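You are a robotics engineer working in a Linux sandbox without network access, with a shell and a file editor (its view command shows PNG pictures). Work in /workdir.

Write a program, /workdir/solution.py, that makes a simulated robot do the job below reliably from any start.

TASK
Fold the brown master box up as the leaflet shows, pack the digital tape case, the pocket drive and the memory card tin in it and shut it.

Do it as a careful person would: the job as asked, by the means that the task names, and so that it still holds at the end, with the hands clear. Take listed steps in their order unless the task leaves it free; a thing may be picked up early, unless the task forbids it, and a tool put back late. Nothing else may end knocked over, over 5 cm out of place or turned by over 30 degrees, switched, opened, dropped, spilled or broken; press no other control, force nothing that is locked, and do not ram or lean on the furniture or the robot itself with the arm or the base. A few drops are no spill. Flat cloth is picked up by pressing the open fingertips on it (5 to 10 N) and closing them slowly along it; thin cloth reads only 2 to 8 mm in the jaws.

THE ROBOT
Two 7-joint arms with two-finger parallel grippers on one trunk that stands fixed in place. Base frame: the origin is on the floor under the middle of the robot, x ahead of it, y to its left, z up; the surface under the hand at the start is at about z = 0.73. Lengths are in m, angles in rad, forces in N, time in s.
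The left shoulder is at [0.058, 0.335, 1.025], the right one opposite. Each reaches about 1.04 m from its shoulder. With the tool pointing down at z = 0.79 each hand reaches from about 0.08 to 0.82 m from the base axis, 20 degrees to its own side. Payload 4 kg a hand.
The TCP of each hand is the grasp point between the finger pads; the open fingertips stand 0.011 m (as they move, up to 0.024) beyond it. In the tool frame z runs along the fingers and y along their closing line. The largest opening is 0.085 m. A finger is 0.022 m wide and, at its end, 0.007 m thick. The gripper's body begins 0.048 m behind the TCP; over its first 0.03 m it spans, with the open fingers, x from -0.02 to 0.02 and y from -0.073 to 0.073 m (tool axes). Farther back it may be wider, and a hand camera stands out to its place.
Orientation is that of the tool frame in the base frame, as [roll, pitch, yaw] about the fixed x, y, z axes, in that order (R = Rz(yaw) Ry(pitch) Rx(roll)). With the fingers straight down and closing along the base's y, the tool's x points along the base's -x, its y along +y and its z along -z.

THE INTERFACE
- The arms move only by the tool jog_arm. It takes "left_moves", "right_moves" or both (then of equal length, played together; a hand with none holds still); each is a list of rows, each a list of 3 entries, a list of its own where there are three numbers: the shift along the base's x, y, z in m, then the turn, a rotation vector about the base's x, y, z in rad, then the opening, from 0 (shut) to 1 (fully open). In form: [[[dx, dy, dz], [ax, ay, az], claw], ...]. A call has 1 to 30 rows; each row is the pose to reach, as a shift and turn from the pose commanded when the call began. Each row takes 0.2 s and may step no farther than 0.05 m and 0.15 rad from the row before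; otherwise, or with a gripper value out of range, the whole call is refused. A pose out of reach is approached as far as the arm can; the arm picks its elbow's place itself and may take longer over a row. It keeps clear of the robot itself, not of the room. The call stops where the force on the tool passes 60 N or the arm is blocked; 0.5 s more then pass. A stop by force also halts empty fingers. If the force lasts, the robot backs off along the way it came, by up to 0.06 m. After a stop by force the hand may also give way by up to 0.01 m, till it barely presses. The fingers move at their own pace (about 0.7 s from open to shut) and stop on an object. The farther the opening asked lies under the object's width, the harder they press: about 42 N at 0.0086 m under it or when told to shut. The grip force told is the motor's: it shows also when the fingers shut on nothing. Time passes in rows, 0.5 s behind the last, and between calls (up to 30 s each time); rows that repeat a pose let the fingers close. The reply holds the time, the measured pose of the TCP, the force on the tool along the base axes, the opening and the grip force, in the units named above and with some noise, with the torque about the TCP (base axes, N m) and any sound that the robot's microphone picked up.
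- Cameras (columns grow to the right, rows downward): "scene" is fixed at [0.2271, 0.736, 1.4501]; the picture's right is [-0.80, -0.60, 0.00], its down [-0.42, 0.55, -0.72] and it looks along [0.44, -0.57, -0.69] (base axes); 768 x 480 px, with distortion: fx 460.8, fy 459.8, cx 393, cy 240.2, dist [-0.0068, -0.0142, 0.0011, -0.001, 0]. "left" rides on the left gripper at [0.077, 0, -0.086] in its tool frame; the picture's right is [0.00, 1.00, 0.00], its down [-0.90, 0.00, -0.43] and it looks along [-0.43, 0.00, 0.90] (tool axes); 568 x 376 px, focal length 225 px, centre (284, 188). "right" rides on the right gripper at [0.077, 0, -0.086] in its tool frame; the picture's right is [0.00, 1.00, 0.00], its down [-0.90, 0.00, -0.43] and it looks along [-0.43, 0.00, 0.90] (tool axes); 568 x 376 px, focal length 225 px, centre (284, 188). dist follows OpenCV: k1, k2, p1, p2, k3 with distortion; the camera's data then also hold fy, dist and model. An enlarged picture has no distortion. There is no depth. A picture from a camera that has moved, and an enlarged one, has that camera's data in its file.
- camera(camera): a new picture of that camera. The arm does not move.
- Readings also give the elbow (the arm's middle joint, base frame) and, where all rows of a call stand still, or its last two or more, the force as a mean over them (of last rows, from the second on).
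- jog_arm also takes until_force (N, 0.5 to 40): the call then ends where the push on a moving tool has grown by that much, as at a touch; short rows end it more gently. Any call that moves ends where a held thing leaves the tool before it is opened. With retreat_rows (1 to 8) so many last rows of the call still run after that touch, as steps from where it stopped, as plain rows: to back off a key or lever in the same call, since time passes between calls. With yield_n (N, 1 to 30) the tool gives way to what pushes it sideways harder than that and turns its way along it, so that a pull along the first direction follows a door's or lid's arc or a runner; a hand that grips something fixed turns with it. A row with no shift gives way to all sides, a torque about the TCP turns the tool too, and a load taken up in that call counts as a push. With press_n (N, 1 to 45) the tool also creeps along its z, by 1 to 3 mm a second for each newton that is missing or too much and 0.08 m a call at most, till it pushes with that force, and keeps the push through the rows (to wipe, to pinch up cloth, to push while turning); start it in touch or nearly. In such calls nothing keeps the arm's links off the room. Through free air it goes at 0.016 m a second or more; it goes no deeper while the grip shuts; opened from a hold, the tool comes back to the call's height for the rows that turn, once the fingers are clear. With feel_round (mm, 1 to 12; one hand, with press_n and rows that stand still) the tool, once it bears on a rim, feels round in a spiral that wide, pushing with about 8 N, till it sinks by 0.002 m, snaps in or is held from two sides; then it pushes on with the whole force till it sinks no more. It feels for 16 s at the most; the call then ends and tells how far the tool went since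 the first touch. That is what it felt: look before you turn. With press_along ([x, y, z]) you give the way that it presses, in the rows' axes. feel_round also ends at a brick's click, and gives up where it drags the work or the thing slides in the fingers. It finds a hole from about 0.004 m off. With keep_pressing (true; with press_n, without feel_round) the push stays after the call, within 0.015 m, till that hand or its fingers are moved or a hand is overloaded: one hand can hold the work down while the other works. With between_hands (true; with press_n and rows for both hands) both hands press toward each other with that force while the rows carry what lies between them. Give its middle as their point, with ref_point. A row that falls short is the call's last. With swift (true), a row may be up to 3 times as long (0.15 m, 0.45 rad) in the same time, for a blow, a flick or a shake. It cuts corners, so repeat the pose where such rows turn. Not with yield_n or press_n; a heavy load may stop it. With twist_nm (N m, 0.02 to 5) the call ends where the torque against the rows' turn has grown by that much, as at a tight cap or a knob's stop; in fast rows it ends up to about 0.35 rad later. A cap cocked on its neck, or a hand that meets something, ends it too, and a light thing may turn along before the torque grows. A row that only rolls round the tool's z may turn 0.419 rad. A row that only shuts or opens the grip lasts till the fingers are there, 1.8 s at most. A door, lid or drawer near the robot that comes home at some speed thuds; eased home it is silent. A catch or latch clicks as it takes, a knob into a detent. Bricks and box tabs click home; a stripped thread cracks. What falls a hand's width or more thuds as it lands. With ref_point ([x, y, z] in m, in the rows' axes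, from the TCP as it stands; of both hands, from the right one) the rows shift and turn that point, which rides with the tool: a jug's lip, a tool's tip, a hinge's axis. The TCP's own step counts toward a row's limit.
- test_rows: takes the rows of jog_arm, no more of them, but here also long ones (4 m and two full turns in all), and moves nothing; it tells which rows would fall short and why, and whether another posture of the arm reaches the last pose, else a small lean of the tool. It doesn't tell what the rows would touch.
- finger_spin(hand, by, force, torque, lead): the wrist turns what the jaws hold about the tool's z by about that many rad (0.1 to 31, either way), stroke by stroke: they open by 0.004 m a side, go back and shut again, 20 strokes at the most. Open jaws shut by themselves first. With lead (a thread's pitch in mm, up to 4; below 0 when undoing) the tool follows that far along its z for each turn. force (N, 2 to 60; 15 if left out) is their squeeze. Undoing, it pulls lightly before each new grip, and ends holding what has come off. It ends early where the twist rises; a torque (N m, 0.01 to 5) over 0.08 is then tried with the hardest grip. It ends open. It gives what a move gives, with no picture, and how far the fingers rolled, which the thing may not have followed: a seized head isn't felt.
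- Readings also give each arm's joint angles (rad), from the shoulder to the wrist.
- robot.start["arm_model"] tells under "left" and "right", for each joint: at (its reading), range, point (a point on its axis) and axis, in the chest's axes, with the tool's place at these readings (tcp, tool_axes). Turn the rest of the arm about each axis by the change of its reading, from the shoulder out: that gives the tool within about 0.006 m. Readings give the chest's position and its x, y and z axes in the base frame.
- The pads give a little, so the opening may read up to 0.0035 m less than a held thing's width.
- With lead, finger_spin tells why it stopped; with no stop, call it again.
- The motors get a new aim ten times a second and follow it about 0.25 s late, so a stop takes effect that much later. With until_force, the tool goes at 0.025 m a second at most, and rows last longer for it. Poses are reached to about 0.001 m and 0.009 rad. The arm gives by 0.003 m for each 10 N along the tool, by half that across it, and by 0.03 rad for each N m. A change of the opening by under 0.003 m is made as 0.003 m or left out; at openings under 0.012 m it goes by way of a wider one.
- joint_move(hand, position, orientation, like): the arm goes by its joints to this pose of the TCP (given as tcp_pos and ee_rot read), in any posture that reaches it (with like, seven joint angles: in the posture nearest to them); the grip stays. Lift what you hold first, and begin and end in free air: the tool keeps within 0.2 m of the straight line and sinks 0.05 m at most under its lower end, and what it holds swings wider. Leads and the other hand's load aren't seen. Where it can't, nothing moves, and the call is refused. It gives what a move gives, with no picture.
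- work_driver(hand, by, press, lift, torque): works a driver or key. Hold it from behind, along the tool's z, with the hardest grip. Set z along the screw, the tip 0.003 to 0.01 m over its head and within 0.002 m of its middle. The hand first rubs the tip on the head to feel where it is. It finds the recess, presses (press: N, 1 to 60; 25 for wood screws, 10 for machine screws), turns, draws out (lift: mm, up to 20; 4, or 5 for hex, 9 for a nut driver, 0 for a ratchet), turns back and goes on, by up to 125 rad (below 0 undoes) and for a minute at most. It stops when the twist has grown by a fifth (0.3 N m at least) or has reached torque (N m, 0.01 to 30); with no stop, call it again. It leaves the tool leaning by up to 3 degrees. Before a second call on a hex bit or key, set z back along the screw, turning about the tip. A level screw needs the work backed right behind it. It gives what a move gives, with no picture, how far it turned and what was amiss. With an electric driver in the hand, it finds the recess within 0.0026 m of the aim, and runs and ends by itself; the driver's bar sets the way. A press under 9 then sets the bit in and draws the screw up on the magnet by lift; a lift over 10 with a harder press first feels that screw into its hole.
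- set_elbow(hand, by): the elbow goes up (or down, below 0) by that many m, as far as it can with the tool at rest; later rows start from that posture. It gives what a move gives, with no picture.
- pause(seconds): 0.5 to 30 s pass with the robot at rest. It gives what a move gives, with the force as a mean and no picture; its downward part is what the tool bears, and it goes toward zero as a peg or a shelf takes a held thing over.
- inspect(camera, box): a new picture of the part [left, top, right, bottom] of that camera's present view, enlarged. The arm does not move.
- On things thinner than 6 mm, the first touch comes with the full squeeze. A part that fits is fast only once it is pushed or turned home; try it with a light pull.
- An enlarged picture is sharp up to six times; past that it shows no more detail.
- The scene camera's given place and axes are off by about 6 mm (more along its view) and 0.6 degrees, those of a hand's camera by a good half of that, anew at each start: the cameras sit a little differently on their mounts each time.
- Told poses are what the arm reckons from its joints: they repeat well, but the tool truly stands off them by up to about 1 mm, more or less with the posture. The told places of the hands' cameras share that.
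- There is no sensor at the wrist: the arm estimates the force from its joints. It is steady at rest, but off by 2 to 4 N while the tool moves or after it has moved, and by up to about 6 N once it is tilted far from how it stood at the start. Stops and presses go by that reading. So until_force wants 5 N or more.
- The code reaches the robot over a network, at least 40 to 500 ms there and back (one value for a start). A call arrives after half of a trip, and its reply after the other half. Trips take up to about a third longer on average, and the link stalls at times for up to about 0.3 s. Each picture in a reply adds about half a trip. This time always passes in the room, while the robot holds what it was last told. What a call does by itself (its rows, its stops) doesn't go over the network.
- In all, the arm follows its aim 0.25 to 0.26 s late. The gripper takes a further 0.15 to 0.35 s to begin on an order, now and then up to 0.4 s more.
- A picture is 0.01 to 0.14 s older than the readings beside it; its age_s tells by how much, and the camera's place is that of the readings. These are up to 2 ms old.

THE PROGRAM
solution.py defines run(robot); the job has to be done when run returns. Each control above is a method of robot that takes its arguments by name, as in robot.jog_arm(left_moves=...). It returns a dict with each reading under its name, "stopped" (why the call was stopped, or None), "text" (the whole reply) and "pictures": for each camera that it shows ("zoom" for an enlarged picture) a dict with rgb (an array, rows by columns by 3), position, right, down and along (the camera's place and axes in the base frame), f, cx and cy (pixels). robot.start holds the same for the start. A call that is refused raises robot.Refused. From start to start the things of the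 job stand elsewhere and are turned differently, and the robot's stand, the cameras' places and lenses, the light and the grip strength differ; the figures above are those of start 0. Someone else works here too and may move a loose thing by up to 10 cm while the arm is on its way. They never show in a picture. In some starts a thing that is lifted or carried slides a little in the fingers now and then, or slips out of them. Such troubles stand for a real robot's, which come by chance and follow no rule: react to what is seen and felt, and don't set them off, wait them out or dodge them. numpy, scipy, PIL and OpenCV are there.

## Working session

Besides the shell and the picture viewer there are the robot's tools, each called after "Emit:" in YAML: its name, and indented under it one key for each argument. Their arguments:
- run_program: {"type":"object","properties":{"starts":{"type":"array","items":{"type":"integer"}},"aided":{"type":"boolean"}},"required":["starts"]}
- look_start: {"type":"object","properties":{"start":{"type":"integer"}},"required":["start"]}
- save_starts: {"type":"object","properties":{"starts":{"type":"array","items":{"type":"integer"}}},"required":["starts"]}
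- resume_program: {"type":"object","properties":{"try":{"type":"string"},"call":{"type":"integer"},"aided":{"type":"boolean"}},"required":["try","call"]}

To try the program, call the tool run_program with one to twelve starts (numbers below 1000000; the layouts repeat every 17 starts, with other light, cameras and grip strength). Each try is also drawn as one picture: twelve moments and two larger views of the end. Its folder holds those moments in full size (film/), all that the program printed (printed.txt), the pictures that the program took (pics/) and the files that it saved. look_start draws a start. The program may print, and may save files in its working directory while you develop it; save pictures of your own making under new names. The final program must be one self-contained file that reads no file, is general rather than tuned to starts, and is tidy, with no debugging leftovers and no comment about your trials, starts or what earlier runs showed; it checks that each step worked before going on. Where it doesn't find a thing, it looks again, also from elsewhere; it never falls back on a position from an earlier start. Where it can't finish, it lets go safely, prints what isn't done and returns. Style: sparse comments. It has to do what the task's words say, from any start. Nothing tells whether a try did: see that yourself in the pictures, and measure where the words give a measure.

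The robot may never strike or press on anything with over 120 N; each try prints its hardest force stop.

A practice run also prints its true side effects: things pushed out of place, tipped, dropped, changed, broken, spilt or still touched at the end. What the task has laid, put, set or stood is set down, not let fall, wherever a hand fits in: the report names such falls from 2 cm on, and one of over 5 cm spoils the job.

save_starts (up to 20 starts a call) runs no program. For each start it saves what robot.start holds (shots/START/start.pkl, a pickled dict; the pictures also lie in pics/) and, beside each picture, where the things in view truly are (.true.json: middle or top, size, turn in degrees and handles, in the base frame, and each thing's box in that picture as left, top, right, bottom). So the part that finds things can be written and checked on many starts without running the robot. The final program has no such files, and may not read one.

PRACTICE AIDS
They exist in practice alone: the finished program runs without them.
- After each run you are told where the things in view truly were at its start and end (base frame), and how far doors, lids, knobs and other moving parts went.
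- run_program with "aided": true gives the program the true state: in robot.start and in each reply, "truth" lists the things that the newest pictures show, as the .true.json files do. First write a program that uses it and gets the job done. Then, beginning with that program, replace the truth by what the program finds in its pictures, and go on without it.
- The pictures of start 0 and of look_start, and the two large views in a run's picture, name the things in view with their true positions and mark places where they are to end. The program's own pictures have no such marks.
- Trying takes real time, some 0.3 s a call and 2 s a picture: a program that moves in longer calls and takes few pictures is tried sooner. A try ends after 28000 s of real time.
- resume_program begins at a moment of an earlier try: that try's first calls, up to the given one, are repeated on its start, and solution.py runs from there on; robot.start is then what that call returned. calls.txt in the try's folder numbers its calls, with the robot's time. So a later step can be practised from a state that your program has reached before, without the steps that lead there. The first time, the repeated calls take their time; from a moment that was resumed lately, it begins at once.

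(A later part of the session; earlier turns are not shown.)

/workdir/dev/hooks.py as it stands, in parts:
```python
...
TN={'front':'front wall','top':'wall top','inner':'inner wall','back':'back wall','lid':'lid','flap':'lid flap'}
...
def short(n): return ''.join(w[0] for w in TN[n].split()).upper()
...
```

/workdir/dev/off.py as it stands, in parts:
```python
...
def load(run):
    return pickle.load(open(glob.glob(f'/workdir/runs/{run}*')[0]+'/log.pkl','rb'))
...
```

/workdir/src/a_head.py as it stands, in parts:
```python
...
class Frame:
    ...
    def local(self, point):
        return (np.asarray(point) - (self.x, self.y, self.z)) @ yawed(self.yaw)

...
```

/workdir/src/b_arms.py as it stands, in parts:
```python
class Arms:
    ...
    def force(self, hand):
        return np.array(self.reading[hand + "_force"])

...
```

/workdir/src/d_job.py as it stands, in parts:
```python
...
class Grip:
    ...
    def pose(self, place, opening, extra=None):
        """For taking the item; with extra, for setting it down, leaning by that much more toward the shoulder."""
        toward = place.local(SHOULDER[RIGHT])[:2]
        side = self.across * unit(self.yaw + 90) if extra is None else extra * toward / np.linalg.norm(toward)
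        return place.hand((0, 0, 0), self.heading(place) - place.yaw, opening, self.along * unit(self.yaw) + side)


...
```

```bash
cd /workdir; sed -n 380,700p src/d_job.py; cat src/e_run.py; cat dev/build.sh; ls dev; cat dev/hooks.py 2>/dev/null
```

```text
    # Step 6: rocked back by its front wall, the tray folds the back wall against the table

    def on_front_wall(self, rock, opening, depth=27.0, lift=0.0, frame=None):
        y, z = BACK_CREASE + yawed(-rock)[:2, :2] @ ((-83.3, depth) - BACK_CREASE)
        pose = (frame or self.box).hand((0, y, z + lift), 180, 9, (0, rock))
        return shifted(pose, opening=opening)

    def take_front_wall(self):
        self.hover(LEFT, lambda: self.on_front_wall(self.box.angles["base"], 36, 105), "base", "back")
        rock = self.box.angles["base"]
        self.go(LEFT, self.on_front_wall(rock, 36))
        self.go(LEFT, self.on_front_wall(rock, 5), hold=3)
        if not 6 < self.arms.width(LEFT) < 14:
            raise Failed("the front wall can't be gripped")

    def carry_tray(self, x, y):
        goal = Box(x, y, 0, self.box.z, self.box.angles)
        ended = self.go(LEFT, self.on_front_wall(0, 5, lift=1), self.on_front_wall(0, 5, lift=1, frame=goal),
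                        self.on_front_wall(0, 5, frame=goal), step=20, hold=1, carrying=True)
        if ended is None:
            self.box = goal
        return ended is None

    def rock(self, *angles, lift=0.0):
        path = [self.on_front_wall(angle, 5, lift=lift) for angle in np.linspace(*angles)[1:]]
        return self.go(LEFT, *path, hold=1, carrying=True) is None and self.arms.width(LEFT) > 6

    def leave_front_wall(self):
        """Lets go, and sees whether the tray or the lid lies on the table."""
        self.go(LEFT, shifted(self.arms.aim[LEFT], opening=36), hold=3)
        self.go(LEFT, shifted(self.arms.aim[LEFT], -90 * tool_axes(self.arms.aim[LEFT])[:, 2]), hold=1)
        self.go(LEFT, self.box.hand((0, 20, 190), 180, 36, (0, 20)), hold=1)
        self.look(LEFT, "base", "back", shapes=[dict(base=base, back=back) for angle in (3, 18, 33, 45)
                                                for base, back in ((angle, 0), (0, angle))])
        down = min("base", "back", key=self.box.angles.get)
        self.box.angles[down] = 0.0

    def raise_back(self):
        self.go(RIGHT, self.box.hand((0, -330, 200), 0, 0, (0, -15)))
        self.go(LEFT, self.box.hand((0, 0, 190), 215, 36))
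        for _ in range(4):
            self.take_front_wall()
            start = self.box.angles["base"]
            if (self.rock(start, 0, 8) and self.carry_tray(*self.free_place(90, 45)) and self.rock(0, 87, 21, lift=-1.5)):
                self.arms.wait(6)
                self.rock(87, 37, 12)
            self.leave_front_wall()
            if self.box.angles["base"] > 27:
                return
        raise Failed("the back wall doesn't stay folded")

    # Step 7

    def fold_lid_flaps(self):
        self.go(LEFT, self.box.hand((0, 200, 260), 200, 40, (0, 25)), self.box.hand((0, 350, 200), 270, 40))
        self.go(RIGHT, self.box.hand((0, -150, 260), 0, 0, (0, -35)), self.box.hand((0, 100, 200), 0, 0, (0, -35)))
        self.hold(RIGHT, (0, 185, CARD), 0, (0, -35), 30, creases=("base",))
        for name, lean in zip(WINGS, (6, 20)):
            self.crease(LEFT, name, (0, 250), 158, 172, 87, yaw=270, length=46, end_opening=30, end_lean=lean)
        self.go(LEFT, self.box.hand((0, 330, 130), 225, 50))
        self.crease(LEFT, "flap", (0, 0), 100, 115, 42, yaw=180, length=46.3, seconds=1, end_lean=30)
        self.release(RIGHT, 200)
        self.go(RIGHT, self.box.hand((0, -100, 260), 0, 0, (0, -35)), self.box.hand((0, -330, 220), 0))

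    def lower_tray(self):
        self.go(LEFT, self.box.hand((0, 200, 220), 180, 36, (0, 20)))
        for _ in range(4):
            place = self.free_place(90, 45)
            astray = np.hypot(self.box.x - place[0], self.box.y - place[1]) > 35 or abs(self.box.yaw) > 10
            if self.box.angles["base"] == 0 and not astray:
                break
            self.take_front_wall()
            if self.rock(self.box.angles["base"], 0, 8) and astray:
                self.carry_tray(*place)
            self.leave_front_wall()
        else:
            raise Failed("the tray can't be set down")
        self.go(LEFT, self.box.hand((0, 60, 250), 180), self.box.hand((0, 330, 260), 180),
                self.box.hand((0, 400, 230), 180, 0, (0, 15)))

    # Packing

    def look_around(self, side):
        """Pictures of the table to the right of the box."""
        self.go(RIGHT, raised(RIGHT, self.arms.aim[RIGHT], max(0, TABLE_Z + 170 - self.arms.aim[RIGHT][2])))
        pictures = []
        near, far = self.edge + 110, min(self.edge + 270, 660)
        for x, y, yaw in (((near, -60, -90), (far, -130, -90)), ((near, -160, 0), (far, -300, -90)))[side]:
            self.go(RIGHT, self.reaching(RIGHT, Frame(x, y, 0), (0, 0, 240), yaw, FULL_OPENING), hold=1)
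            pictures += [self.take(RIGHT), self.take("scene")]
        return pictures

    def search(self, side):
        pictures = self.look_around(side)
        within = (GRID[..., 0] > self.edge) & (np.linalg.norm(GRID - SHOULDER[RIGHT][:2], axis=-1) < 980)
        for item in ITEMS:
            place, quality = search_item(pictures, item, within)
            print(' s%.2f' % quality, end='')
            self.places[item] = place if quality > 0.3 else None

    def find(self, item):
        """Brings the right hand over the item. Returns its place and how to grip it."""
        for attempt in range(6):
            if not self.places.get(item):
                self.search(attempt % 2)
            place = self.places.pop(item)
            if place is None:
                continue
            grip = self.choose_grip(item, place)
            view = grip.pose(place, FULL_OPENING) if grip else self.reaching(RIGHT, place, (0, 0, 0), -place.yaw, 85)
            self.go(RIGHT, raised(RIGHT, view, 105), hold=1)
            seen, quality = refine_item(self.take(RIGHT), item, place)
            print('  %s q%.2f' % (item.name[:4], quality), end='')
            if quality > 0.45:
                self.places[item] = seen
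                if np.hypot(seen.x - place.x, seen.y - place.y) < 25 and abs(seen.yaw - place.yaw) < 15:
                    return seen, self.choose_grip(item, seen)
        raise Failed(f"the {item.name} isn't to be seen")

    def choose_grip(self, item, place):
        def clears_walls(grip):
            corners = self.box.local(place.world(rectangle(40, grip.opening + 63) @ yawed(grip.yaw).T))
            return (corners[:, :2] > (-95, -79)).all() and (corners[:, :2] < (95, 84)).all()

        grips = [Grip(item, yaw, along, across) for yaw in (0, 90, 180, 270)
                 for along in range(-9, 37, 3) for across in (0, -3, 3, -6, 6)]
        grips.sort(key=lambda grip: grip.cost(place))
        boxed = (np.abs(self.box.local(place.world((0, 0, 0)))[:2]) < 95).all()
        return next((grip for grip in grips if (not boxed or clears_walls(grip))
                     and in_reach(RIGHT, shifted(grip.pose(place, grip.opening), 30 * EZ))), None)

    def pick(self, place, grip):
        pose = grip.pose(place, grip.opening)
        self.go(RIGHT, raised(RIGHT, pose, 80), shifted(pose, 30 * EZ), hold=1)
        self.go(RIGHT, shifted(pose, -12 * EZ), until_force=5)
        touch = self.arms.aim[RIGHT]
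        if touch[2] - pose[2] < 13 + grip.overhang():
            self.go(RIGHT, shifted(touch, 4 * EZ))
            self.go(RIGHT, shifted(touch, 4 * EZ, grip.size - 6), hold=3)
            self.loaded = abs(self.arms.width(RIGHT) - grip.size) < 4
        return self.loaded and self.carry(grip, raised(RIGHT, self.arms.aim[RIGHT], 72))

    def carry(self, grip, *path, **options):
        path = [shifted(pose, opening=grip.size - 6) for pose in path]
        ended = self.go(RIGHT, *path, carrying=True, **options)
        self.loaded = self.arms.width(RIGHT) > grip.size - 4 and ended != "slip"
        return self.loaded

    def put(self, grip, target):
        """Sets the held item down at target(), which may follow the box."""
        def low():
            place, options = target(), []
            for half in (0, 180):
                turned = Frame(place.x, place.y, place.yaw + half, place.z)
                for extra in range(0, 31, 2):
                    pose = grip.pose(turned, grip.size, extra)
                    if in_reach(RIGHT, shifted(pose, 50 * EZ)):
                        break
                options.append((grip.cost(turned) + 3 * extra + abs(pose[5] - self.arms.aim[RIGHT][5]) / 30, pose))
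            return min(options, key=lambda option: option[0])[1]

        for _ in range(3):
            if not self.carry(grip, raised(RIGHT, low(), 80), hold=1):
                return
            if self.look(RIGHT) < 15:
                break
        pose = low()
        if (self.carry(grip, raised(RIGHT, pose, 80), shifted(pose, 50 * EZ), shifted(pose, 24 * EZ), step=25, hold=1)
                and self.carry(grip, shifted(pose, -8 * EZ), until_force=5)):
            self.loaded = False
            return target()

    def let_go(self, opening):
        self.go(RIGHT, shifted(self.arms.aim[RIGHT], opening=opening), hold=3)
        height = TABLE_Z + 115 - self.arms.aim[RIGHT][2]
        if height > 0:
            self.go(RIGHT, raised(RIGHT, self.arms.aim[RIGHT], height / 2), raised(RIGHT, self.arms.aim[RIGHT], height), step=30)

    def spare_place(self, place):
        """A bare spot of the table within easy reach."""
        room = room_in(bare_table(self.look_around(0)))
        easy = np.abs(np.linalg.norm(GRID - SHOULDER[RIGHT][:2], axis=-1) - 520) < 170
        score = 20 * np.minimum(room * easy, 80) - np.linalg.norm(GRID - (place.x, place.y), axis=-1)
        spot = np.unravel_index(np.argmax(score), score.shape)
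        if room[spot] < 55:
            raise Failed("there is no room to take a new grip")
        return Frame(*GRID[spot], place.yaw)

    def pack(self, item):
        def slot():
            return Frame(*self.box.world((*item.slot, 0))[:2], self.box.yaw + item.heading, TABLE_Z + CARD)

        spare, set_down = None, False
        for _ in range(8):
            place, grip = self.find(item)
            corners = self.box.local(place.world(rectangle(item.length, item.width)))[:, :2]
            inside = (corners > (-86, -74)).all() and (corners < (86, 84)).all()
            if inside and (grip is None or set_down and np.linalg.norm(corners.mean(0) - item.slot) < 10):
                return
            if grip is None:
                raise Failed(f"the {item.name} can't be reached")
            if not grip.plain and spare is None:
                spare = self.spare_place(place)
                continue
            set_down = self.pick(place, grip) and self.put(grip, slot if grip.plain else lambda: spare)
            self.places[item] = set_down or place
            self.let_go(min(grip.size + 7, FULL_OPENING) if set_down else grip.opening)
        raise Failed(f"the {item.name} doesn't stay in the box")

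    # Step 8: one finger of the left hand rides on the lid, the other backs the box; the right tucks the flap in

    def close_lid(self):
        def left(point, lean, opening):
            return self.box.hand((0, *point), 180, opening, (0, lean), (0, -1))

        def riding(angle):
            crease = BACK_CREASE + 54 * unit(np.interp(angle, (33, 60, 90, 120, 135), (33, 56, 78, 88, 90)))
            lean, opening = np.interp(angle, (90, 140), (42, 30)), np.interp(angle, (60, 110), (0, FULL_OPENING))
            along, outward, up, back = unit(angle), unit(angle - 90), unit(90 - lean), unit(180 - lean)
            if angle < 90 - lean:
                return left(crease + 162 * along + 1.5 * outward - 13 * back - 22 * up, lean, opening)
            proud = min((y * back + z * up) @ outward for y, z in ((0, 0), (7, 0), (13, 6)))
            distance = np.interp(angle, (90, 130, 150, 160, 180), (140, 95, 85, 78, 73))
            return left(crease + distance * along + (1.5 - proud) * outward, lean, opening)

        def right(y, z):
            return self.box.hand((0, *((y, z) - 7 * unit(42))), 0, 0, (0, -42))

        def on_flap(angle):
            return right(*((86.5, 55.5) + 161 * unit(160) + 38 * unit(160 + angle) + 1.5 * unit(70 + angle)))

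        start = self.box.angles["back"] + self.box.angles["lid"]
        self.go(RIGHT, self.box.hand((0, -190, 170), -20, 0, (0, -25)))
        if start < 125:
            self.hold(RIGHT, (0, -71, WALL_TOP + 5), 0, (0, -42), 30, inward=0, creases=("back",))
        if start < 48:
            self.hover(LEFT, lambda: left((340, 200), 42, 0), "back")
            self.go(LEFT, left((300, 90), 42, 0), left((272, 90), 42, 0))
        else:
            behind = riding(min(start, 160) - 12)
            self.go(LEFT, shifted(behind, -90 * tool_axes(behind)[:, 2]), behind)
        self.go(LEFT, *map(riding, [*np.arange(max(start - 7, 38), 148, 5), 148]), hold=1)
        if self.holding:
            self.arms.settle(RIGHT)
            self.go(RIGHT, right(-95, 73), step=20)
            self.holding.clear()
        self.go(RIGHT, right(-145, 85), right(-120, 115), step=20)
        self.go(LEFT, riding(154), riding(160), hold=1)
        self.arms.settle(RIGHT)
        self.go(RIGHT, on_flap(35), *map(on_flap, range(45, 112, 6)), step=10, hold=1)
        self.arms.move_both({LEFT: [riding(166), riding(171), riding(176)],
                             RIGHT: [right(-65, 71.5), right(-67, 70), right(-69, 70)]}, step=3, hold=1)
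        self.go(RIGHT, right(-95, 80), right(-155, 115), step=15)
        self.go(LEFT, riding(182), step=3, hold=1)
        self.arms.wait(2)
        self.go(LEFT, shifted(riding(182), yawed(self.box.yaw) @ (0, 8, 12)), step=5)
        self.go(LEFT, shifted(riding(182), yawed(self.box.yaw) @ (0, 130, 150)))

    def see_lid(self):
        """How far the lid has come over, from 0 (flat on the table) to 180 (shut)."""
        self.go(RIGHT, self.box.hand((0, -190, 130), 0, 0, (0, -35)), hold=1)
        self.arms.wait(5)
        shapes = [dict(back=back, lid=lid, flap=flap) for back, lid, flap in (
            (88, 92, 87), (88, 76, 95), (88, 76, 60), (88, 60, 55), (86, 45, 55), (78, 35, 55), (60, 25, 55), (33, 0, 52))]
        self.look(RIGHT, "back", "lid", shapes=shapes)
        print('  lid %.0f+%.0f' % (self.box.angles["back"], self.box.angles["lid"]), end='')
        return self.box.angles["back"] + self.box.angles["lid"]

    def shut(self):
        for _ in range(3):
            self.close_lid()
            if self.see_lid() > 175:
                return
        raise Failed("the lid doesn't stay shut")

    # When a step goes wrong

    def clear(self):
        """Sets down what is carried, lets go, and takes both hands up and apart."""
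        arms = self.arms
        self.holding.clear()
        if self.loaded:
            arms.settle(RIGHT)
            arms.move(RIGHT, shifted(arms.aim[RIGHT], (TABLE_Z - arms.aim[RIGHT][2]) * EZ), until_force=5, carrying=True)
            self.loaded = False
        for hand in (RIGHT, LEFT):
            arms.settle(hand)
            if arms.aim[hand][2] < TABLE_Z + 110:
                arms.move(hand, shifted(arms.aim[hand], opening=min(arms.width(hand) + 10, FULL_OPENING)), hold=3)
                arms.move(hand, shifted(arms.aim[hand], -60 * tool_axes(arms.aim[hand])[:, 2]), step=20)
            arms.move(hand, raised(hand, arms.aim[hand], max(0, TABLE_Z + 230 - arms.aim[hand][2])))
        if self.box:
            middle = Frame(np.clip(self.box.x, 450, 560), np.clip(self.box.y, 50, 200), 0)
            arms.move(RIGHT, middle.hand((0, -230, 210), 0, FULL_OPENING, (0, -20)))
            arms.move(LEFT, middle.hand((0, 230, 230), 200, FULL_OPENING, (0, 15)), hold=1)

    def attempt(self, step):
        for tries_left in (3, 2, 1, 0):
            try:
                if tries_left < 3 and self.box:
                    self.look(LEFT)
                    if not self.box.angles["front"]:
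                        self.lay_out()
                return step()
            except Failed as trouble:
                print("Trouble:", trouble)
                if not tries_left:
                    raise
                self.clear()


def other(hand):
    return RIGHT if hand == LEFT else LEFT


def label(name):
    return {"side": "side wall", "wing": "lid's wing", "flap": "lid's flap"}.get(
        name if isinstance(name, str) else name[0], "ear")


def run(robot):
    job = Job(robot)
    steps = [("find the blank", job.survey), ("lay the blank out", job.lay_out),
             ("raise the side walls", job.raise_sides), ("turn the ears in", job.turn_ears),
             ("lift the front wall's edge", job.lift_front), ("roll the front wall over and lock it", job.roll_front),
             ("raise the back wall", job.raise_back), ("fold the lid's wings and flap", job.fold_lid_flaps),
             ("set the tray down", job.lower_tray),
             *((f"pack the {item.name}", lambda item=item: job.pack(item)) for item in ITEMS),
             ("shut the lid", job.shut)]
    try:
        while steps:
            job.attempt(steps[0][1])
            steps.pop(0)
    except (Failed, robot.Refused) as trouble:
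        print(f"Stopped, as {trouble}. Not done: {', '.join(name for name, _ in steps)}.")
    else:
        print("The box is folded, packed and shut.")
    try:
        job.clear()
    except robot.Refused as trouble:
        print(f"The hands can't be parked: {trouble}")
#!/bin/bash
# build.sh 'python body of run' [state file]
cd /workdir; cat src/a_head.py src/b_arms.py src/c_vision.py src/d_job.py dev/hooks.py > solution.py
if [ -n "$2" ]; then echo "STATE='$(cut -d' ' -f2 $2)'" >> solution.py; echo "resume at call $(( $(cut -d' ' -f1 $2) + $(grep -c '^[0-9]' $(dirname $2)/calls.txt) - $(cat $(dirname $2)/ncalls.txt) ))"; else echo "STATE=None" >> solution.py; fi
printf 'def run(robot):\n    %s\n' "$1" >> solution.py; python -m py_compile solution.py
build.sh
e1.py
e10.py
e11.py
e12.py
e13.py
e14.py
e15.py
e16.py
e17.py
e18.py
e19.py
e2.py
e20.py
e21.py
e22.py
e3.py
e4.py
e5.py
e6.py
e7.py
e8.py
e9.py
ed.py
hooks.py
lay.py
lib0.py
lib1.py
mont.py
off.py
t1.py
t10.py
t11.py
t12.py
t13.py
t2.py
t3.py
t4.py
t5.py
t6.py
t7.py
t8.py
t9.py
top.py
util.py
import pickle, traceback, time
np.set_printoptions(precision=1, suppress=True, linewidth=200)
TN={'front':'front wall','top':'wall top','inner':'inner wall','back':'back wall','lid':'lid','flap':'lid flap'}
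for sx,a in ((-1,'left'),(1,'right')):
    TN['side',sx]=a+' side'; TN['wing',sx]=a+' lid wing'
    for sy,b in ((-1,'front'),(1,'back')): TN['ear',sx,sy]=f'{a} {b} ear'
def short(n): return ''.join(w[0] for w in TN[n].split()).upper()
class Spy:
    def __init__(s,robot):
        s.r=robot; s.start=robot.start; s.Refused=robot.Refused; s.log=[]; s.T={}; s.calls=0; s.job=None; s.tag=''; s.peak=0
        s.eat(robot.start)
    def eat(s,r):
        s.last={t['name'].replace('brown master box ',''):t for t in r.get('truth',[])}; s.T.update(s.last)
    def __getattr__(s,k):
        f=getattr(s.r,k)
        def g(**a):
            r=f(**a); s.calls+=1
            if k=='camera':
                s.eat(r); import inspect
                s.log.append(dict(call=s.calls,tag=s.tag,fn=[x.function for x in inspect.stack()[2:6]],camera=a['camera'],data=r['pictures'][a['camera']],truth=s.last,box=s.job and s.job.box and dict(vars(s.job.box),angles=dict(s.job.box.angles)),errors={k:v.copy() for k,v in s.job.errors.items()} if s.job else None))
            elif k!='test_rows':
                s.peak=max(s.peak,*[np.linalg.norm(r[h+'_force']) for h in SHOULDER if h not in s.job.holding],0)
                ex={k:v for k,v in r.items() if 'reach' in k or k=='heard'}
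                if ex or (r['stopped'] and 'as was asked' not in r['stopped']): print(' !',s.calls,'LEFT_TOOL' if 'left the tool' in (r['stopped'] or '') else (r['stopped'] or '')[:90],str(ex.get('heard',ex or ''))[:150],end='')
            return r
        return g
    def angles(s,T=None): return ' '.join('%s=%.0f'%(short(n),(T or s.T)[k]['now']) for n,k in TN.items() if k in (T or s.T) and abs((T or s.T)[k]['now'])>1.5)
STEPS=['survey','lay_out','raise_sides','turn_ears','lift_front','roll_front','raise_back','fold_lid_flaps','lower_tray','pack0','pack1','pack2','shut']
def drive(robot,steps,state=None,truth_angles=False,final=True):
    spy=Spy(robot); job=spy.job=Job(spy)
    if state:
        d=pickle.loads(bytes.fromhex(state)); aim=d.pop('aim'); box=d.pop('box'); pl=d.pop('places',[None]*3); vars(job).update(d); job.places={i:q and Frame(*q) for i,q in zip(ITEMS,pl)}; job.box=Box(box['x'],box['y'],box['yaw'],box['z'],box['angles']); job.arms.aim=aim; job.arms.offset={h:job.errors[h][6:]*(1,1,0) for h in SHOULDER}
        if 'room' in d: job.room=cv2.imdecode(d['room'],0).astype(np.float32)
    plain=job.measure
    def measure(hand,name,*a,**k):
        v=plain(hand,name,*a,**k); spy.log[-1]['measure']=name; t=spy.last.get(TN.get(name),{}).get('now')
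        if name=='inner' and t is not None: t=round(t+spy.T['wall top']['now'],1)
        print('  %s %.0f/%s'%(short(name) if name in TN else name,v,t),end='')
        if truth_angles and t is not None: job.box.angles[name]=v=t
        return v
    job.measure=measure
    try:
        for st in steps:
            spy.tag=st; spy.peak=0
            if callable(st): st(job,spy); continue
            job.attempt((lambda: job.pack(ITEMS[int(st[-1])])) if st[:4]=='pack' else getattr(job,st))
            job.arms.wait(0.5)
            b=job.box; t=spy.T.get('brown master box')
            print(f" [{st[:9]}] c{spy.calls} F{spy.peak:.0f}",f"{b.x:.0f},{b.y:.0f},{b.yaw:.1f}" if st in ('survey','lay_out','lower_tray','shut') else '')
            d={k:v for k,v in vars(job).items() if k in ('errors','floor','holding','edge')}; d['places']=[q and (q.x,q.y,q.yaw,q.z) for q in map(job.places.get,ITEMS)]; d['aim']=dict(job.arms.aim); d['box']=dict(vars(b)); d['room']=cv2.imencode('.png',np.minimum(job.room,80).astype(np.uint8))[1]
            open(f'state_{st}.txt','w').write(f'{spy.calls} '+pickle.dumps(d).hex())
    except Exception as e:
        print('FAILED in',spy.tag,'call',spy.calls,repr(e)); print([(f.name,f.lineno) for f in traceback.extract_tb(e.__traceback__)[2:]])
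    if final:
        if steps[-1]=='shut': job.clear()
        for c in ('scene','left','right'): spy.camera(camera=c)
        print('END',spy.angles())
    pickle.dump(spy.log,open('log.pkl','wb')); open('ncalls.txt','w').write(str(spy.calls))
    return job,spy
```

```bash
cd /workdir; cat dev/off.py dev/t5.py dev/t7.py dev/ed.py; ls runs/047_start2 runs/047_start2/film; cat runs/047_start2/printed.txt | cut -c1-600; python dev/t5.py 047_start2: | tail -40
```

```text
import pickle,glob,sys,time
for f in ('a_head','b_arms','c_vision','d_job'): exec(open(f'/workdir/src/{f}.py').read())
exec(open('/workdir/dev/hooks.py').read())
from PIL import Image
def load(run):
    return pickle.load(open(glob.glob(f'/workdir/runs/{run}*')[0]+'/log.pkl','rb'))
def pic(d): return Picture(d['camera'],d['data'],np.r_[d['errors'][d['camera']],0,0,0][:9])
def bx(d): b=d['box']; return Box(b['x'],b['y'],b['yaw'],b['z'],b['angles'])
def overlay(p,box,S=2,color=(0,255,255),match=True):
    im=cv2.resize((255*(np.asarray(p.data['rgb'])/255.)**0.75).astype(np.uint8),None,fx=S,fy=S,interpolation=cv2.INTER_CUBIC)
    if box is not None:
        px=p.project(edge_points(box)[0]); px=px[p.inside(px)]
        for q in px: cv2.circle(im,tuple(np.round((q+.5)*S-.5).astype(int)),1,color,-1)
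        if match:
            m=match_outline(p,box,3)
            for q in m[2]: cv2.circle(im,tuple(np.round((q+.5)*S-.5).astype(int)),2,(255,0,0),-1)
    return im
def mont(ims,n,W=None,out='/workdir/v/r.png'):
    W=W or 1700//n; H=int(W*376/568); m=np.zeros((H*((len(ims)+n-1)//n),W*n,3),np.uint8)
    for j,im in enumerate(ims): m[(j//n)*H:(j//n+1)*H,(j%n)*W:(j%n+1)*W]=cv2.resize(im,(W,H),interpolation=cv2.INTER_AREA)
    Image.fromarray(m).save(out)
def terr(b,d):
    t=d['truth'].get('brown master box')
    return np.array([b.x-t['centre'][0]*1e3,b.y-t['centre'][1]*1e3,b.yaw-t['yaw']]) if t else None
import json,os
def shot(k):
    st=pickle.load(open(f'/workdir/shots/{k}/start.pkl','rb')); T={}
    for f in glob.glob(f'/workdir/shots/{k}/pics/*.true.json'):
        j=json.load(open(f)); j=j if isinstance(j,list) else j.get('things',j)
        for t in j: T[t['name']]=t
    return {c:Picture(c,d,np.zeros(9)) for c,d in st['pictures'].items()},T
# t5.py run:call,call run:call ...
exec(open('/workdir/dev/off.py').read())
import os
if os.path.exists('/workdir/v/r.png'): os.remove('/workdir/v/r.png')
ims=[]
for arg in sys.argv[1:]:
    run,calls=arg.split(':'); L=load(run)
    if not calls: print(run,' '.join('%d%s:%s'%(d['call'],d['camera'][0],d['fn'][0][:4]) for d in L)); continue
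    for d in L:
        if str(d['call']) not in calls.split(','): continue
        p=pic(d); b0=bx(d) if d['box'] else None
        if 'measure' in d:
            n=d['measure']; a=np.arange(-15,121.); sc=crease_scores(p,b0,n,a); b0.angles[n]=a[sc.argmax()]
        ims.append(overlay(p,b0,match=False))
if ims: mont(ims,3,W=520)
exec(open('/workdir/dev/off.py').read())
for run in sys.argv[1:]:
    print(run,end=': ')
    for d in load(run):
        t=d['truth'].get('brown master box')
        if t and d['tag']=='lay_out' and d['camera']=='left': print(d['call'],'%.0f,%.0f,%.0f'%(t['centre'][0]*1e3,t['centre'][1]*1e3,t['yaw']),'(%.0f,%.0f,%.0f)'%(d['box']['x'],d['box']['y'],d['box']['yaw']),end='; ')
    print()
class Ed:
    def __init__(s,f): s.p=f'/workdir/src/{f}.py' if '/' not in f else f; s.s=open(s.p).read()
    def rep(s,a,b):
        assert a in s.s,a
        s.s=s.s.replace(a,b); return s
    def between(s,a,b,new):
        i=s.s.index(a); j=s.s.index(b,i); s.s=s.s[:i]+new+s.s[j:]; return s
    def save(s): open(s.p,'w').write(s.s)
runs/047_start2:
calls.txt
film
film.png
log.pkl
ncalls.txt
pics
printed.txt
solution.py
state_fold_lid_flaps.txt
state_lay_out.txt
state_lift_front.txt
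state_lower_tray.txt
state_pack0.txt
state_pack1.txt
state_pack2.txt
state_raise_back.txt
state_raise_sides.txt
state_roll_front.txt
state_survey.txt
state_turn_ears.txt

runs/047_start2/film:
00_0s.png
01_72s.png
02_130s.png
03_268s.png
04_476s.png
05_583s.png
06_617s.png
07_675s.png
08_724s.png
09_828s.png
10_856s.png
11_877s.png
  share 0.88 n 2607 wrong 0 [survey] c16 F3 516,80,-25.7
 [lay_out] c51 F12 502,170,-1.8
  RS 82/82.7  LS 86/84.2 [raise_sid] c83 F13 
  RFE 84/84.4  RBE 84/83.6  LBE 83/84.0  LFE 84/84.0 [turn_ears] c122 F4 
  IW 19/18.7 [lift_fron] c144 F14 
 ! 169  click, click [roll_fron] c173 F31 
 [raise_bac] c191 F7 
  RLW 94/91.6  LLW 94/92.0  LF 49/51.7 [fold_lid_] c239 F13 
 [lower_tra] c253 F3 499,90,0.2
 s0.64 s0.69 s0.47  digi q0.77  digi q0.82 [pack0] c276 F5 
  pock q0.88  pock q0.85 [pack1] c292 F4 
  memo q0.73  memo q0.37 s0.64 s0.70 s0.62  memo q0.40 s0.51 s0.72 s0.64  memo q0.44 s0.64 s0.69 s0.62  memo q0.38 s0.50 s0.72 s0.62  memo q0.44 s0.64 s0.70 s0.57  memo q0.41Trouble: the memory card tin isn't to be seen
 s0.51 s0.71 s0.62  memo q0.42 s0.65 s0.70 s0.56  memo q0.42 s0.53 s0.72 s0.62  memo q0.38 s0.65 s0.70 s0.60  memo q0.43 s0.51 s0.72 s0.60  memo q0.46 [pack2] c403 F4 
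  lid 50+22  lid 75+28Trouble: the box can't be held down
Trouble: the box can't be held down
Trouble: the box can't be held down
Trouble: the box can't be made out
FAILED in shut call 493 Failed("the box can't be made out")
[('look', 615)]
END FW=90 WT=83 IW=96 BW=50 L=45 LF=5 LS=89 LLW=91 LFE=90 LBE=86 RS=89 RLW=90 RFE=90 RBE=86
047_start2 1l:surv 2r:surv 3s:surv 5l:surv 6r:surv 8l:surv 9r:surv 11l:surv 12r:surv 14l:surv 15r:surv 18l:look 24l:look 26l:look 32l:look 38l:look 44l:look 50l:look 54r:look 58l:look 68l:meas 70l:look 80l:meas 85r:look 89l:look 95l:meas 97l:look 103l:meas 105l:look 111l:meas 113l:look 119l:meas 125l:look 129r:look 140r:meas 146l:look 150r:look 177l:look 188l:look 189s:look 190r:look 195r:look 199l:look 209l:meas 211l:look 221l:meas 224l:look 235l:meas 242l:look 249l:look 250s:look 251r:look 256r:look 257s:look 259r:look 260s:look 262r:find 269r:look 275r:find 278r:find 285r:look 291r:find 294r:find 301r:look 307r:find 310r:look 311s:look 313r:look 314s:look 316r:find 319r:look 320s:look 322r:look 323s:look 325r:find 328r:look 329s:look 331r:look 332s:look 334r:find 337r:look 338s:look 340r:look 341s:look 343r:find 346r:look 347s:look 349r:look 350s:look 352r:find 357l:look 360r:look 361s:look 363r:look 364s:look 366r:find 369r:look 370s:look 372r:look 373s:look 375r:find 378r:look 379s:look 381r:look 382s:look 384r:find 387r:look 388s:look 390r:look 391s:look 393r:find 396r:look 397s:look 399r:look 400s:look 402r:find 406r:look 410l:look 425r:look 426s:look 427l:look 430r:look 447r:look 448s:look 449l:look 452r:look 453s:look 454l:look 463l:look 464s:look 465r:look 468r:look 477l:look 478s:look 479r:look 482r:look 491l:look 492s:look 493r:look 498s:run 499l:run 500r:run
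```

```bash
cd /workdir; sed -n 400,470p runs/047_start2/calls.txt | cut -c1-220
```

```text
400 723.8 s camera
401 733.4 s jog_arm
402 733.5 s camera
403 734.8 s pause
404 736.8 s jog_arm
405 739.3 s jog_arm
406 739.4 s camera
407 740.9 s jog_arm
408 743.0 s jog_arm
409 745.7 s jog_arm
410 745.9 s camera
411 748.1 s jog_arm
412 753.5 s jog_arm
413 754.5 s jog_arm
414 756.2 s jog_arm
415 758.1 s jog_arm
416 761.8 s jog_arm
417 764.4 s jog_arm
418 766.4 s jog_arm
419 767.8 s jog_arm
420 770.4 s pause
421 771.6 s jog_arm
422 773.5 s jog_arm
423 774.5 s jog_arm
424 780.1 s pause
425 780.2 s camera
426 780.4 s camera
427 780.6 s camera
428 786.1 s jog_arm
429 788.0 s jog_arm
430 788.1 s camera
431 789.6 s jog_arm
432 791.6 s jog_arm
433 793.0 s jog_arm
434 797.4 s jog_arm
435 798.5 s jog_arm
436 800.2 s jog_arm
437 801.5 s jog_arm
438 805.1 s jog_arm
439 807.7 s jog_arm
440 809.7 s jog_arm
441 811.1 s jog_arm
442 813.8 s pause
443 815.0 s jog_arm
444 816.7 s jog_arm
445 817.7 s jog_arm
446 823.3 s pause
447 823.4 s camera
448 823.6 s camera
449 823.8 s camera
450 825.6 s jog_arm
451 827.5 s jog_arm
452 827.6 s camera
453 827.8 s camera
454 827.9 s camera
455 829.5 s jog_arm
456 831.5 s jog_arm
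457 833.3 s jog_arm
458 834.5 s jog_arm
459 835.9 s jog_arm
460 836.8 s jog_arm
461 838.1 s jog_arm
462 839.9 s jog_arm
463 840.0 s camera
464 840.2 s camera
465 840.4 s camera
466 842.9 s jog_arm
467 844.7 s jog_arm
468 844.8 s camera
469 846.3 s jog_arm
470 848.3 s jog_arm
```

```bash
cd /workdir; python dev/t5.py 047_start2:402,406,410,425,426,427,430,447,448; python - <<'E'
exec(open('/workdir/dev/off.py').read())
for d in load('047_start2'):
    if d['call']>=400:
        t=d['truth'].get('brown master box')
        print(d['call'],d['camera'],t and (np.round(np.array(t['centre'])*1e3),t['yaw']), {k:round(v['now']) for k,v in d['truth'].items() if k in('back wall','lid','lid flap')}, 'bel %.0f %.0f %.1f'%(d['box']['x'],d['box']['y'],d['box']['yaw']), {k:round(d['box']['angles'][k]) for k in ('base','back','lid','flap')})
E
```

```text
400 scene (array([499.,  90., 731.]), 0.0) {'lid flap': 52, 'lid': -1, 'back wall': 33} bel 500 90 0.3 {'base': 0, 'back': 32, 'lid': 0, 'flap': 49}
402 right (array([499.,  90., 731.]), 0.0) {'lid flap': 52, 'lid': -1, 'back wall': 33} bel 500 90 0.3 {'base': 0, 'back': 32, 'lid': 0, 'flap': 49}
406 right (array([499.,  90., 731.]), 0.0) {'lid flap': 52, 'lid': -1} bel 500 90 0.3 {'base': 0, 'back': 32, 'lid': 0, 'flap': 49}
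410 left (array([499.,  90., 731.]), 0.0) {'lid flap': 52, 'back wall': 33, 'lid': -1} bel 497 89 0.6 {'base': 0, 'back': 35, 'lid': 0, 'flap': 49}
425 right (array([499.,  10., 731.]), 0.0) {'lid flap': 41, 'lid': 28} bel 500 89 0.2 {'base': 0, 'back': 32, 'lid': 0, 'flap': 49}
426 scene (array([499.,  10., 731.]), 0.0) {'lid flap': 41, 'lid': 28} bel 500 89 0.2 {'base': 0, 'back': 32, 'lid': 0, 'flap': 49}
427 left (array([499.,  10., 731.]), 0.0) {'lid flap': 41, 'lid': 28, 'back wall': 46} bel 500 89 0.2 {'base': 0, 'back': 32, 'lid': 0, 'flap': 49}
430 right (array([499.,  10., 731.]), 0.0) {'lid flap': 41, 'lid': 28, 'back wall': 46} bel 499 9 -0.4 {'base': 0, 'back': 50, 'lid': 22, 'flap': 47}
447 right (array([501., -17., 731.]), -1.0) {'lid': 52, 'lid flap': 5, 'back wall': 50} bel 499 8 0.1 {'base': 0, 'back': 49, 'lid': 22, 'flap': 47}
448 scene (array([501., -17., 731.]), -1.0) {'lid': 52, 'lid flap': 5, 'back wall': 50} bel 499 8 0.1 {'base': 0, 'back': 49, 'lid': 22, 'flap': 47}
449 left (array([501., -17., 731.]), -1.0) {'lid': 52, 'lid flap': 5, 'back wall': 50} bel 499 8 0.1 {'base': 0, 'back': 49, 'lid': 22, 'flap': 47}
452 right (array([501., -17., 731.]), -1.0) {'lid': 52, 'lid flap': 5, 'back wall': 50} bel 501 0 -0.7 {'base': 0, 'back': 75, 'lid': 28, 'flap': 55}
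453 scene (array([501., -17., 731.]), -1.0) {'lid': 52, 'lid flap': 5, 'back wall': 50} bel 501 0 -0.7 {'base': 0, 'back': 75, 'lid': 28, 'flap': 55}
454 left (array([501., -17., 731.]), -1.0) {'lid': 52, 'lid flap': 5, 'back wall': 50} bel 501 0 -0.7 {'base': 0, 'back': 75, 'lid': 28, 'flap': 55}
463 left (array([500., -51., 731.]), -2.0) {'lid flap': 5, 'lid': 48} bel 501 -8 -0.7 {'base': 0, 'back': 72, 'lid': 28, 'flap': 55}
464 scene (array([500., -51., 731.]), -2.0) {'lid flap': 5, 'lid': 48} bel 501 -8 -0.7 {'base': 0, 'back': 72, 'lid': 28, 'flap': 55}
465 right (array([500., -51., 731.]), -2.0) {'lid flap': 5, 'lid': 48} bel 501 -8 -0.7 {'base': 0, 'back': 72, 'lid': 28, 'flap': 55}
468 right (array([500., -51., 731.]), -2.0) {'lid flap': 5, 'lid': 48} bel 501 -35 -1.7 {'base': 0, 'back': 67, 'lid': 25, 'flap': 57}
477 left (array([495., -84., 731.]), 0.0) {'lid flap': 5, 'lid': 46} bel 500 -42 -1.8 {'base': 0, 'back': 64, 'lid': 25, 'flap': 57}
478 scene (array([495., -84., 731.]), 0.0) {'lid flap': 5, 'lid': 46} bel 500 -42 -1.8 {'base': 0, 'back': 64, 'lid': 25, 'flap': 57}
479 right (array([495., -84., 731.]), 0.0) {'lid flap': 5, 'lid': 46} bel 500 -42 -1.8 {'base': 0, 'back': 64, 'lid': 25, 'flap': 57}
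482 right (array([495., -84., 731.]), 0.0) {'lid flap': 5, 'lid': 46} bel 495 -77 0.2 {'base': 0, 'back': 60, 'lid': 29, 'flap': 55}
491 left (array([ 492., -116.,  731.]), 2.0) {'lid flap': 5, 'lid': 45} bel 494 -73 0.4 {'base': 0, 'back': 62, 'lid': 29, 'flap': 55}
492 scene (array([ 492., -116.,  731.]), 2.0) {'lid flap': 5, 'lid': 45} bel 494 -73 0.4 {'base': 0, 'back': 62, 'lid': 29, 'flap': 55}
493 right (array([ 492., -116.,  731.]), 2.0) {'lid flap': 5, 'lid': 45} bel 494 -73 0.4 {'base': 0, 'back': 62, 'lid': 29, 'flap': 55}
498 scene (array([ 492., -116.,  731.]), 2.0) {'lid flap': 5, 'lid': 45} bel 494 -73 0.4 {'base': 0, 'back': 62, 'lid': 29, 'flap': 55}
499 left (array([ 492., -116.,  731.]), 2.0) {'lid flap': 5, 'lid': 45} bel 494 -73 0.4 {'base': 0, 'back': 62, 'lid': 29, 'flap': 55}
500 right (array([ 492., -116.,  731.]), 2.0) {'lid flap': 5, 'lid': 45} bel 494 -73 0.4 {'base': 0, 'back': 62, 'lid': 29, 'flap': 55}
```

View /workdir/v/r.png

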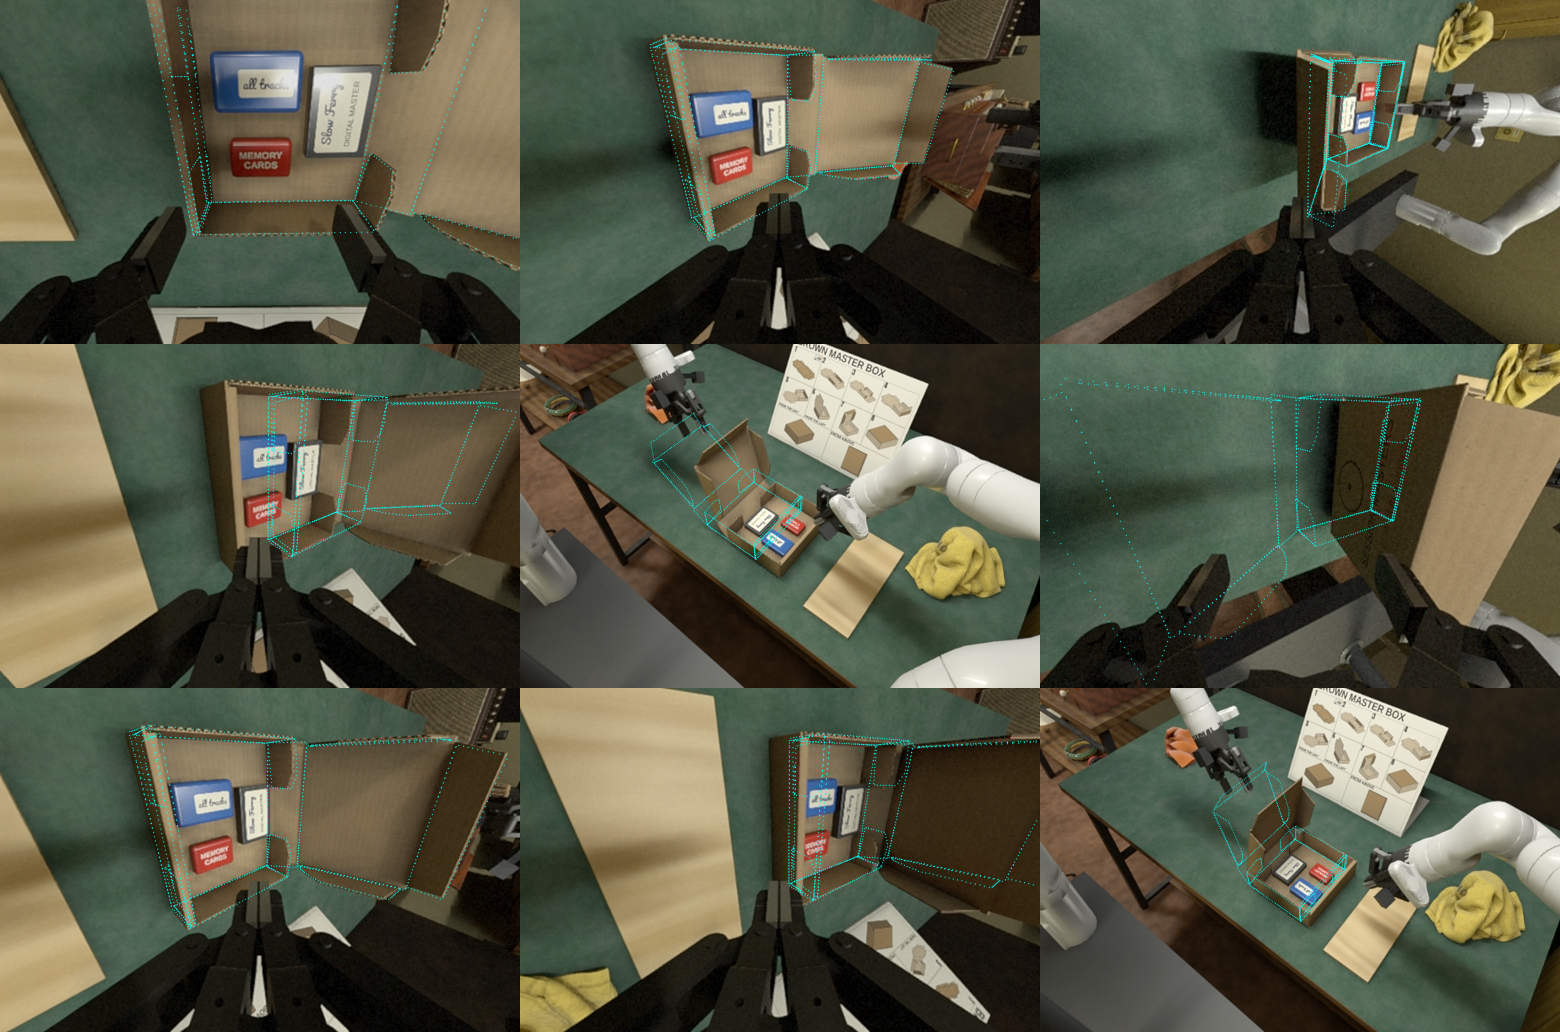

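```bash
cd /workdir; cat >> dev/hooks.py <<'E'
def trace(job,spy,cam='scene',keys=('back','lid','flap')):
    plain=job.arms.move_both
    def mb(paths,**k):
        r=plain(paths,**k); a=job.arms
        spy.camera(camera=cam); t=spy.T.get('brown master box')
        s=' '.join('%s %s F%s'%(h[0],np.round(job.box.local(a.pose(h)[:3]-0)),np.round(a.force(h))) for h in paths)
        print(spy.calls,s.replace('.',''),'box %.0f %.0f %.0f'%(t['centre'][0]*1e3,t['centre'][1]*1e3,t['yaw']),' '.join('%s=%.0f'%(short(n),spy.T[TN[n]]['now']) for n in keys if TN[n] in spy.T),r or '')
        return r
    job.arms.move_both=mb
E
sed -i "s/str(ex.get('heard',ex or ''))\[:150\]/str(ex.get('heard',ex or ''))[:110]/" dev/hooks.py
dev/build.sh 'job,spy=drive(robot,[trace,lambda j,s:j.close_lid()],STATE)' runs/047_start2/state_pack2.txt; grep -n "steps\[-1\]" dev/hooks.py
```

```text
resume at call 403
55:        if steps[-1]=='shut': job.clear()
```

Emit:
resume_program:
  try: "047_start2"
  call: 403
  aided: true

```text
start 2: the program crashed; ended at 781 s after 38 calls; force stops 0; side effects: none; picture: runs/048_start2/film.png
truly, at the start (base frame, m): brown master box middle [0.515, 0.08, 0.731], turned -26.0 degrees; digital tape case middle [0.421, -0.223, 0.747], turned 90.0 degrees; brown master box inside top [0.516, 0.082, 0.733], turned -26.0 degrees; pocket drive middle [0.509, -0.223, 0.747], turned 90.0 degrees; memory card tin middle [0.597, -0.224, 0.747], turned 90.0 degrees; brown master box back wall middle [0.564, 0.182, 0.731], turned to -0.0 degrees (shut 90.0, open 0.0); brown master box left side middle [0.404, 0.134, 0.731], turned to 0.0 degrees (shut 90.0, open 0.0); brown master box right side middle [0.626, 0.027, 0.731],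 turned to 0.0 degrees (shut 90.0, open 0.0); brown master box left back ear middle [0.453, 0.235, 0.731], turned to 0.0 degrees (shut 90.0, open 0.0); brown master box right back ear middle [0.675, 0.128, 0.731], turned to 0.0 degrees (shut 90.0, open 0.0); brown master box front wall middle [0.466, -0.022, 0.731], turned to -0.0 degrees (shut 90.0, open 0.0); brown master box lid middle [0.612, 0.28, 0.731], turned to 0.0 degrees (shut 90.0, open 0.0); brown master box wall top middle [0.453, -0.048, 0.731], turned to -0.0 degrees (shut 90.0, open 0.0); brown master box left front ear middle [0.355, 0.033, 0.731], turned to -0.0 degrees (shut 90.0, open 0.0); brown master box right front ear middle [0.577, -0.075, 0.731], turned to -0.0 degrees (shut 90.0, open 0.0); brown master box left lid wing middle [0.512, 0.332, 0.731], turned to 0.0 degrees (shut 90.0, open 0.0)
truly, at the end (base frame, m): brown master box middle [0.499, 0.029, 0.731], turned 0.0 degrees; digital tape case middle [0.496, 0.079, 0.741], turned 180.0 degrees; brown master box inside top [0.499, 0.03, 0.733], turned 0.0 degrees; pocket drive middle [0.468, 0.004, 0.741], turned 89.0 degrees; memory card tin middle [0.536, 0.007, 0.741], turned 90.0 degrees; brown master box wall top middle [0.499, -0.055, 0.785], turned to 76.4 degrees (shut 90.0, open 0.0); brown master box front wall middle [0.499, -0.058, 0.758], turned to 89.6 degrees (shut 90.0, open 0.0); brown master box inner wall middle [0.499, -0.051, 0.76], turned to 102.6 degrees (shut 90.0, open 0.0); brown master box lid flap middle [0.498, 0.168, 0.948], turned to 48.4 degrees (shut 90.0, open 0.0); brown master box lid middle [0.498, 0.167, 0.85], turned to 32.5 degrees (shut 90.0, open 0.0); brown master box left lid wing middle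 [0.407, 0.147, 0.858], turned to 91.9 degrees (shut 90.0, open 0.0); brown master box right lid wing middle [0.59, 0.147, 0.858], turned to 91.5 degrees (shut 90.0, open 0.0); brown master box right side middle [0.596, 0.029, 0.758], turned to 88.8 degrees (shut 90.0, open 0.0); masters board middle [0.509, -0.223, 0.734], turned 90.0 degrees; brown master box left side middle [0.402, 0.029, 0.758], turned to 88.8 degrees (shut 90.0, open 0.0); brown master box back wall middle [0.499, 0.134, 0.751], turned to 46.9 degrees (shut 90.0, open 0.0)
truly, parts that move: brown master box back wall turns from 90 (shut) to 0 (open) degrees: -0 at the start, -1 to 90.5 on the way, 46.9 at the end; brown master box left side turns from 90 (shut) to 0 (open) degrees: 0 at the start, 0 to 144 on the way, 88.8 at the end; brown master box right side turns from 90 (shut) to 0 (open) degrees: 0 at the start, 0 to 141.2 on the way, 88.8 at the end; brown master box left back ear turns from 90 (shut) to 0 (open) degrees: 0 at the start, -21.5 to 142.8 on the way, 89.4 at the end; brown master box right back ear turns from 90 (shut) to 0 (open) degrees: 0 at the start, -13.6 to 142.7 on the way, 89.4 at the end; brown master box front wall turns from 90 (shut) to 0 (open) degrees: -0 at the start, -3 to 91.2 on the way, 89.6 at the end; brown master box lid turns from 90 (shut) to 0 (open) degrees: 0 at the start, -1.1 to 62 on the way, 32.5 at the end; brown master box wall top turns from 90 (shut) to 0 (open) degrees: -0 at the start, -0 to 80.9 on the way, 76.4 at the end
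2 r [   0 -199  191] F[2 0 0] box 499 90 0 BW=33 L=-1 LF=52 
4 r [ -1 -88 179] F[ 2  1 -2] box 499 90 0 BW=33 L=-1 LF=52 
7 r [  0 -87  86] F[-0  2  0] box 499 90 0 BW=33 L=-1 LF=52 
9 r [  1 -86  78] F[-5 -5 31] box 499 90 0 BW=33 L=-1 LF=52 
11 l [  1 356 218] F[1 1 2] box 499 90 0 BW=33 L=-1 LF=52 
14 l [ -0 289 108] F[2 2 0] box 499 90 0 BW=33 L=-1 LF=52 
16 l [-0 58 94] F[0 5 8] box 499 90 0 BW=83 L=62 LF=35 
18 r [   1 -114   77] F[ 1  4 11] box 500 65 0 BW=85 L=54 LF=41 
20 r [  -1 -142  113] F[ 1  1 -2] box 500 38 0 BW=79 L=44 LF=41 
22 l [-0 56 72] F[0 4 2] box 500 37 0 BW=86 L=46 LF=41 
24 r [  1 -88  85] F[ 3 -4 -1] box 500 37 0 BW=78 L=46 LF=94 
26 l [ 3 59 58] F[-1 10 18] r [  0 -91  83] F[ 4 -2 -1] box 500 37 0 BW=90 L=33 LF=103 
28 r [   1 -176  128] F[ 1  2 -1] box 499 31 0 BW=90 L=52 LF=48 
30 l [ 1 56 49] F[ 0  5 13] box 499 31 0 BW=90 L=62 LF=48 
33 l [-1 64 55] F[1 2 0] box 499 29 0 BW=88 L=43 LF=48 
35 l [ -1 186 193] F[ 3 -0  1] box 499 29 0 BW=88 L=32 LF=48 
END FW=90 WT=76 IW=103 BW=47 L=32 LF=48 LS=89 LLW=92 LFE=90 LBE=89 RS=89 RLW=92 RFE=90 RBE=89
Traceback (most recent call last):
  File "solution.py", line 1305, in run
    job,spy=drive(robot,[trace,lambda j,s:j.close_lid()],STATE)
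            ~~~~~^^^^^^^^^^^^^^^^^^^^^^^^^^^^^^^^^^^^^^^^^^^^^^
  File "solution.py", line 1292, in drive
    pickle.dump(spy.log,open('log.pkl','wb')); open('ncalls.txt','w').write(str(spy.calls))
    ~~~~~~~~~~~^^^^^^^^^^^^^^^^^^^^^^^^^^^^^^
AttributeError: Can't get local object 'run.<locals>.<lambda>'
```

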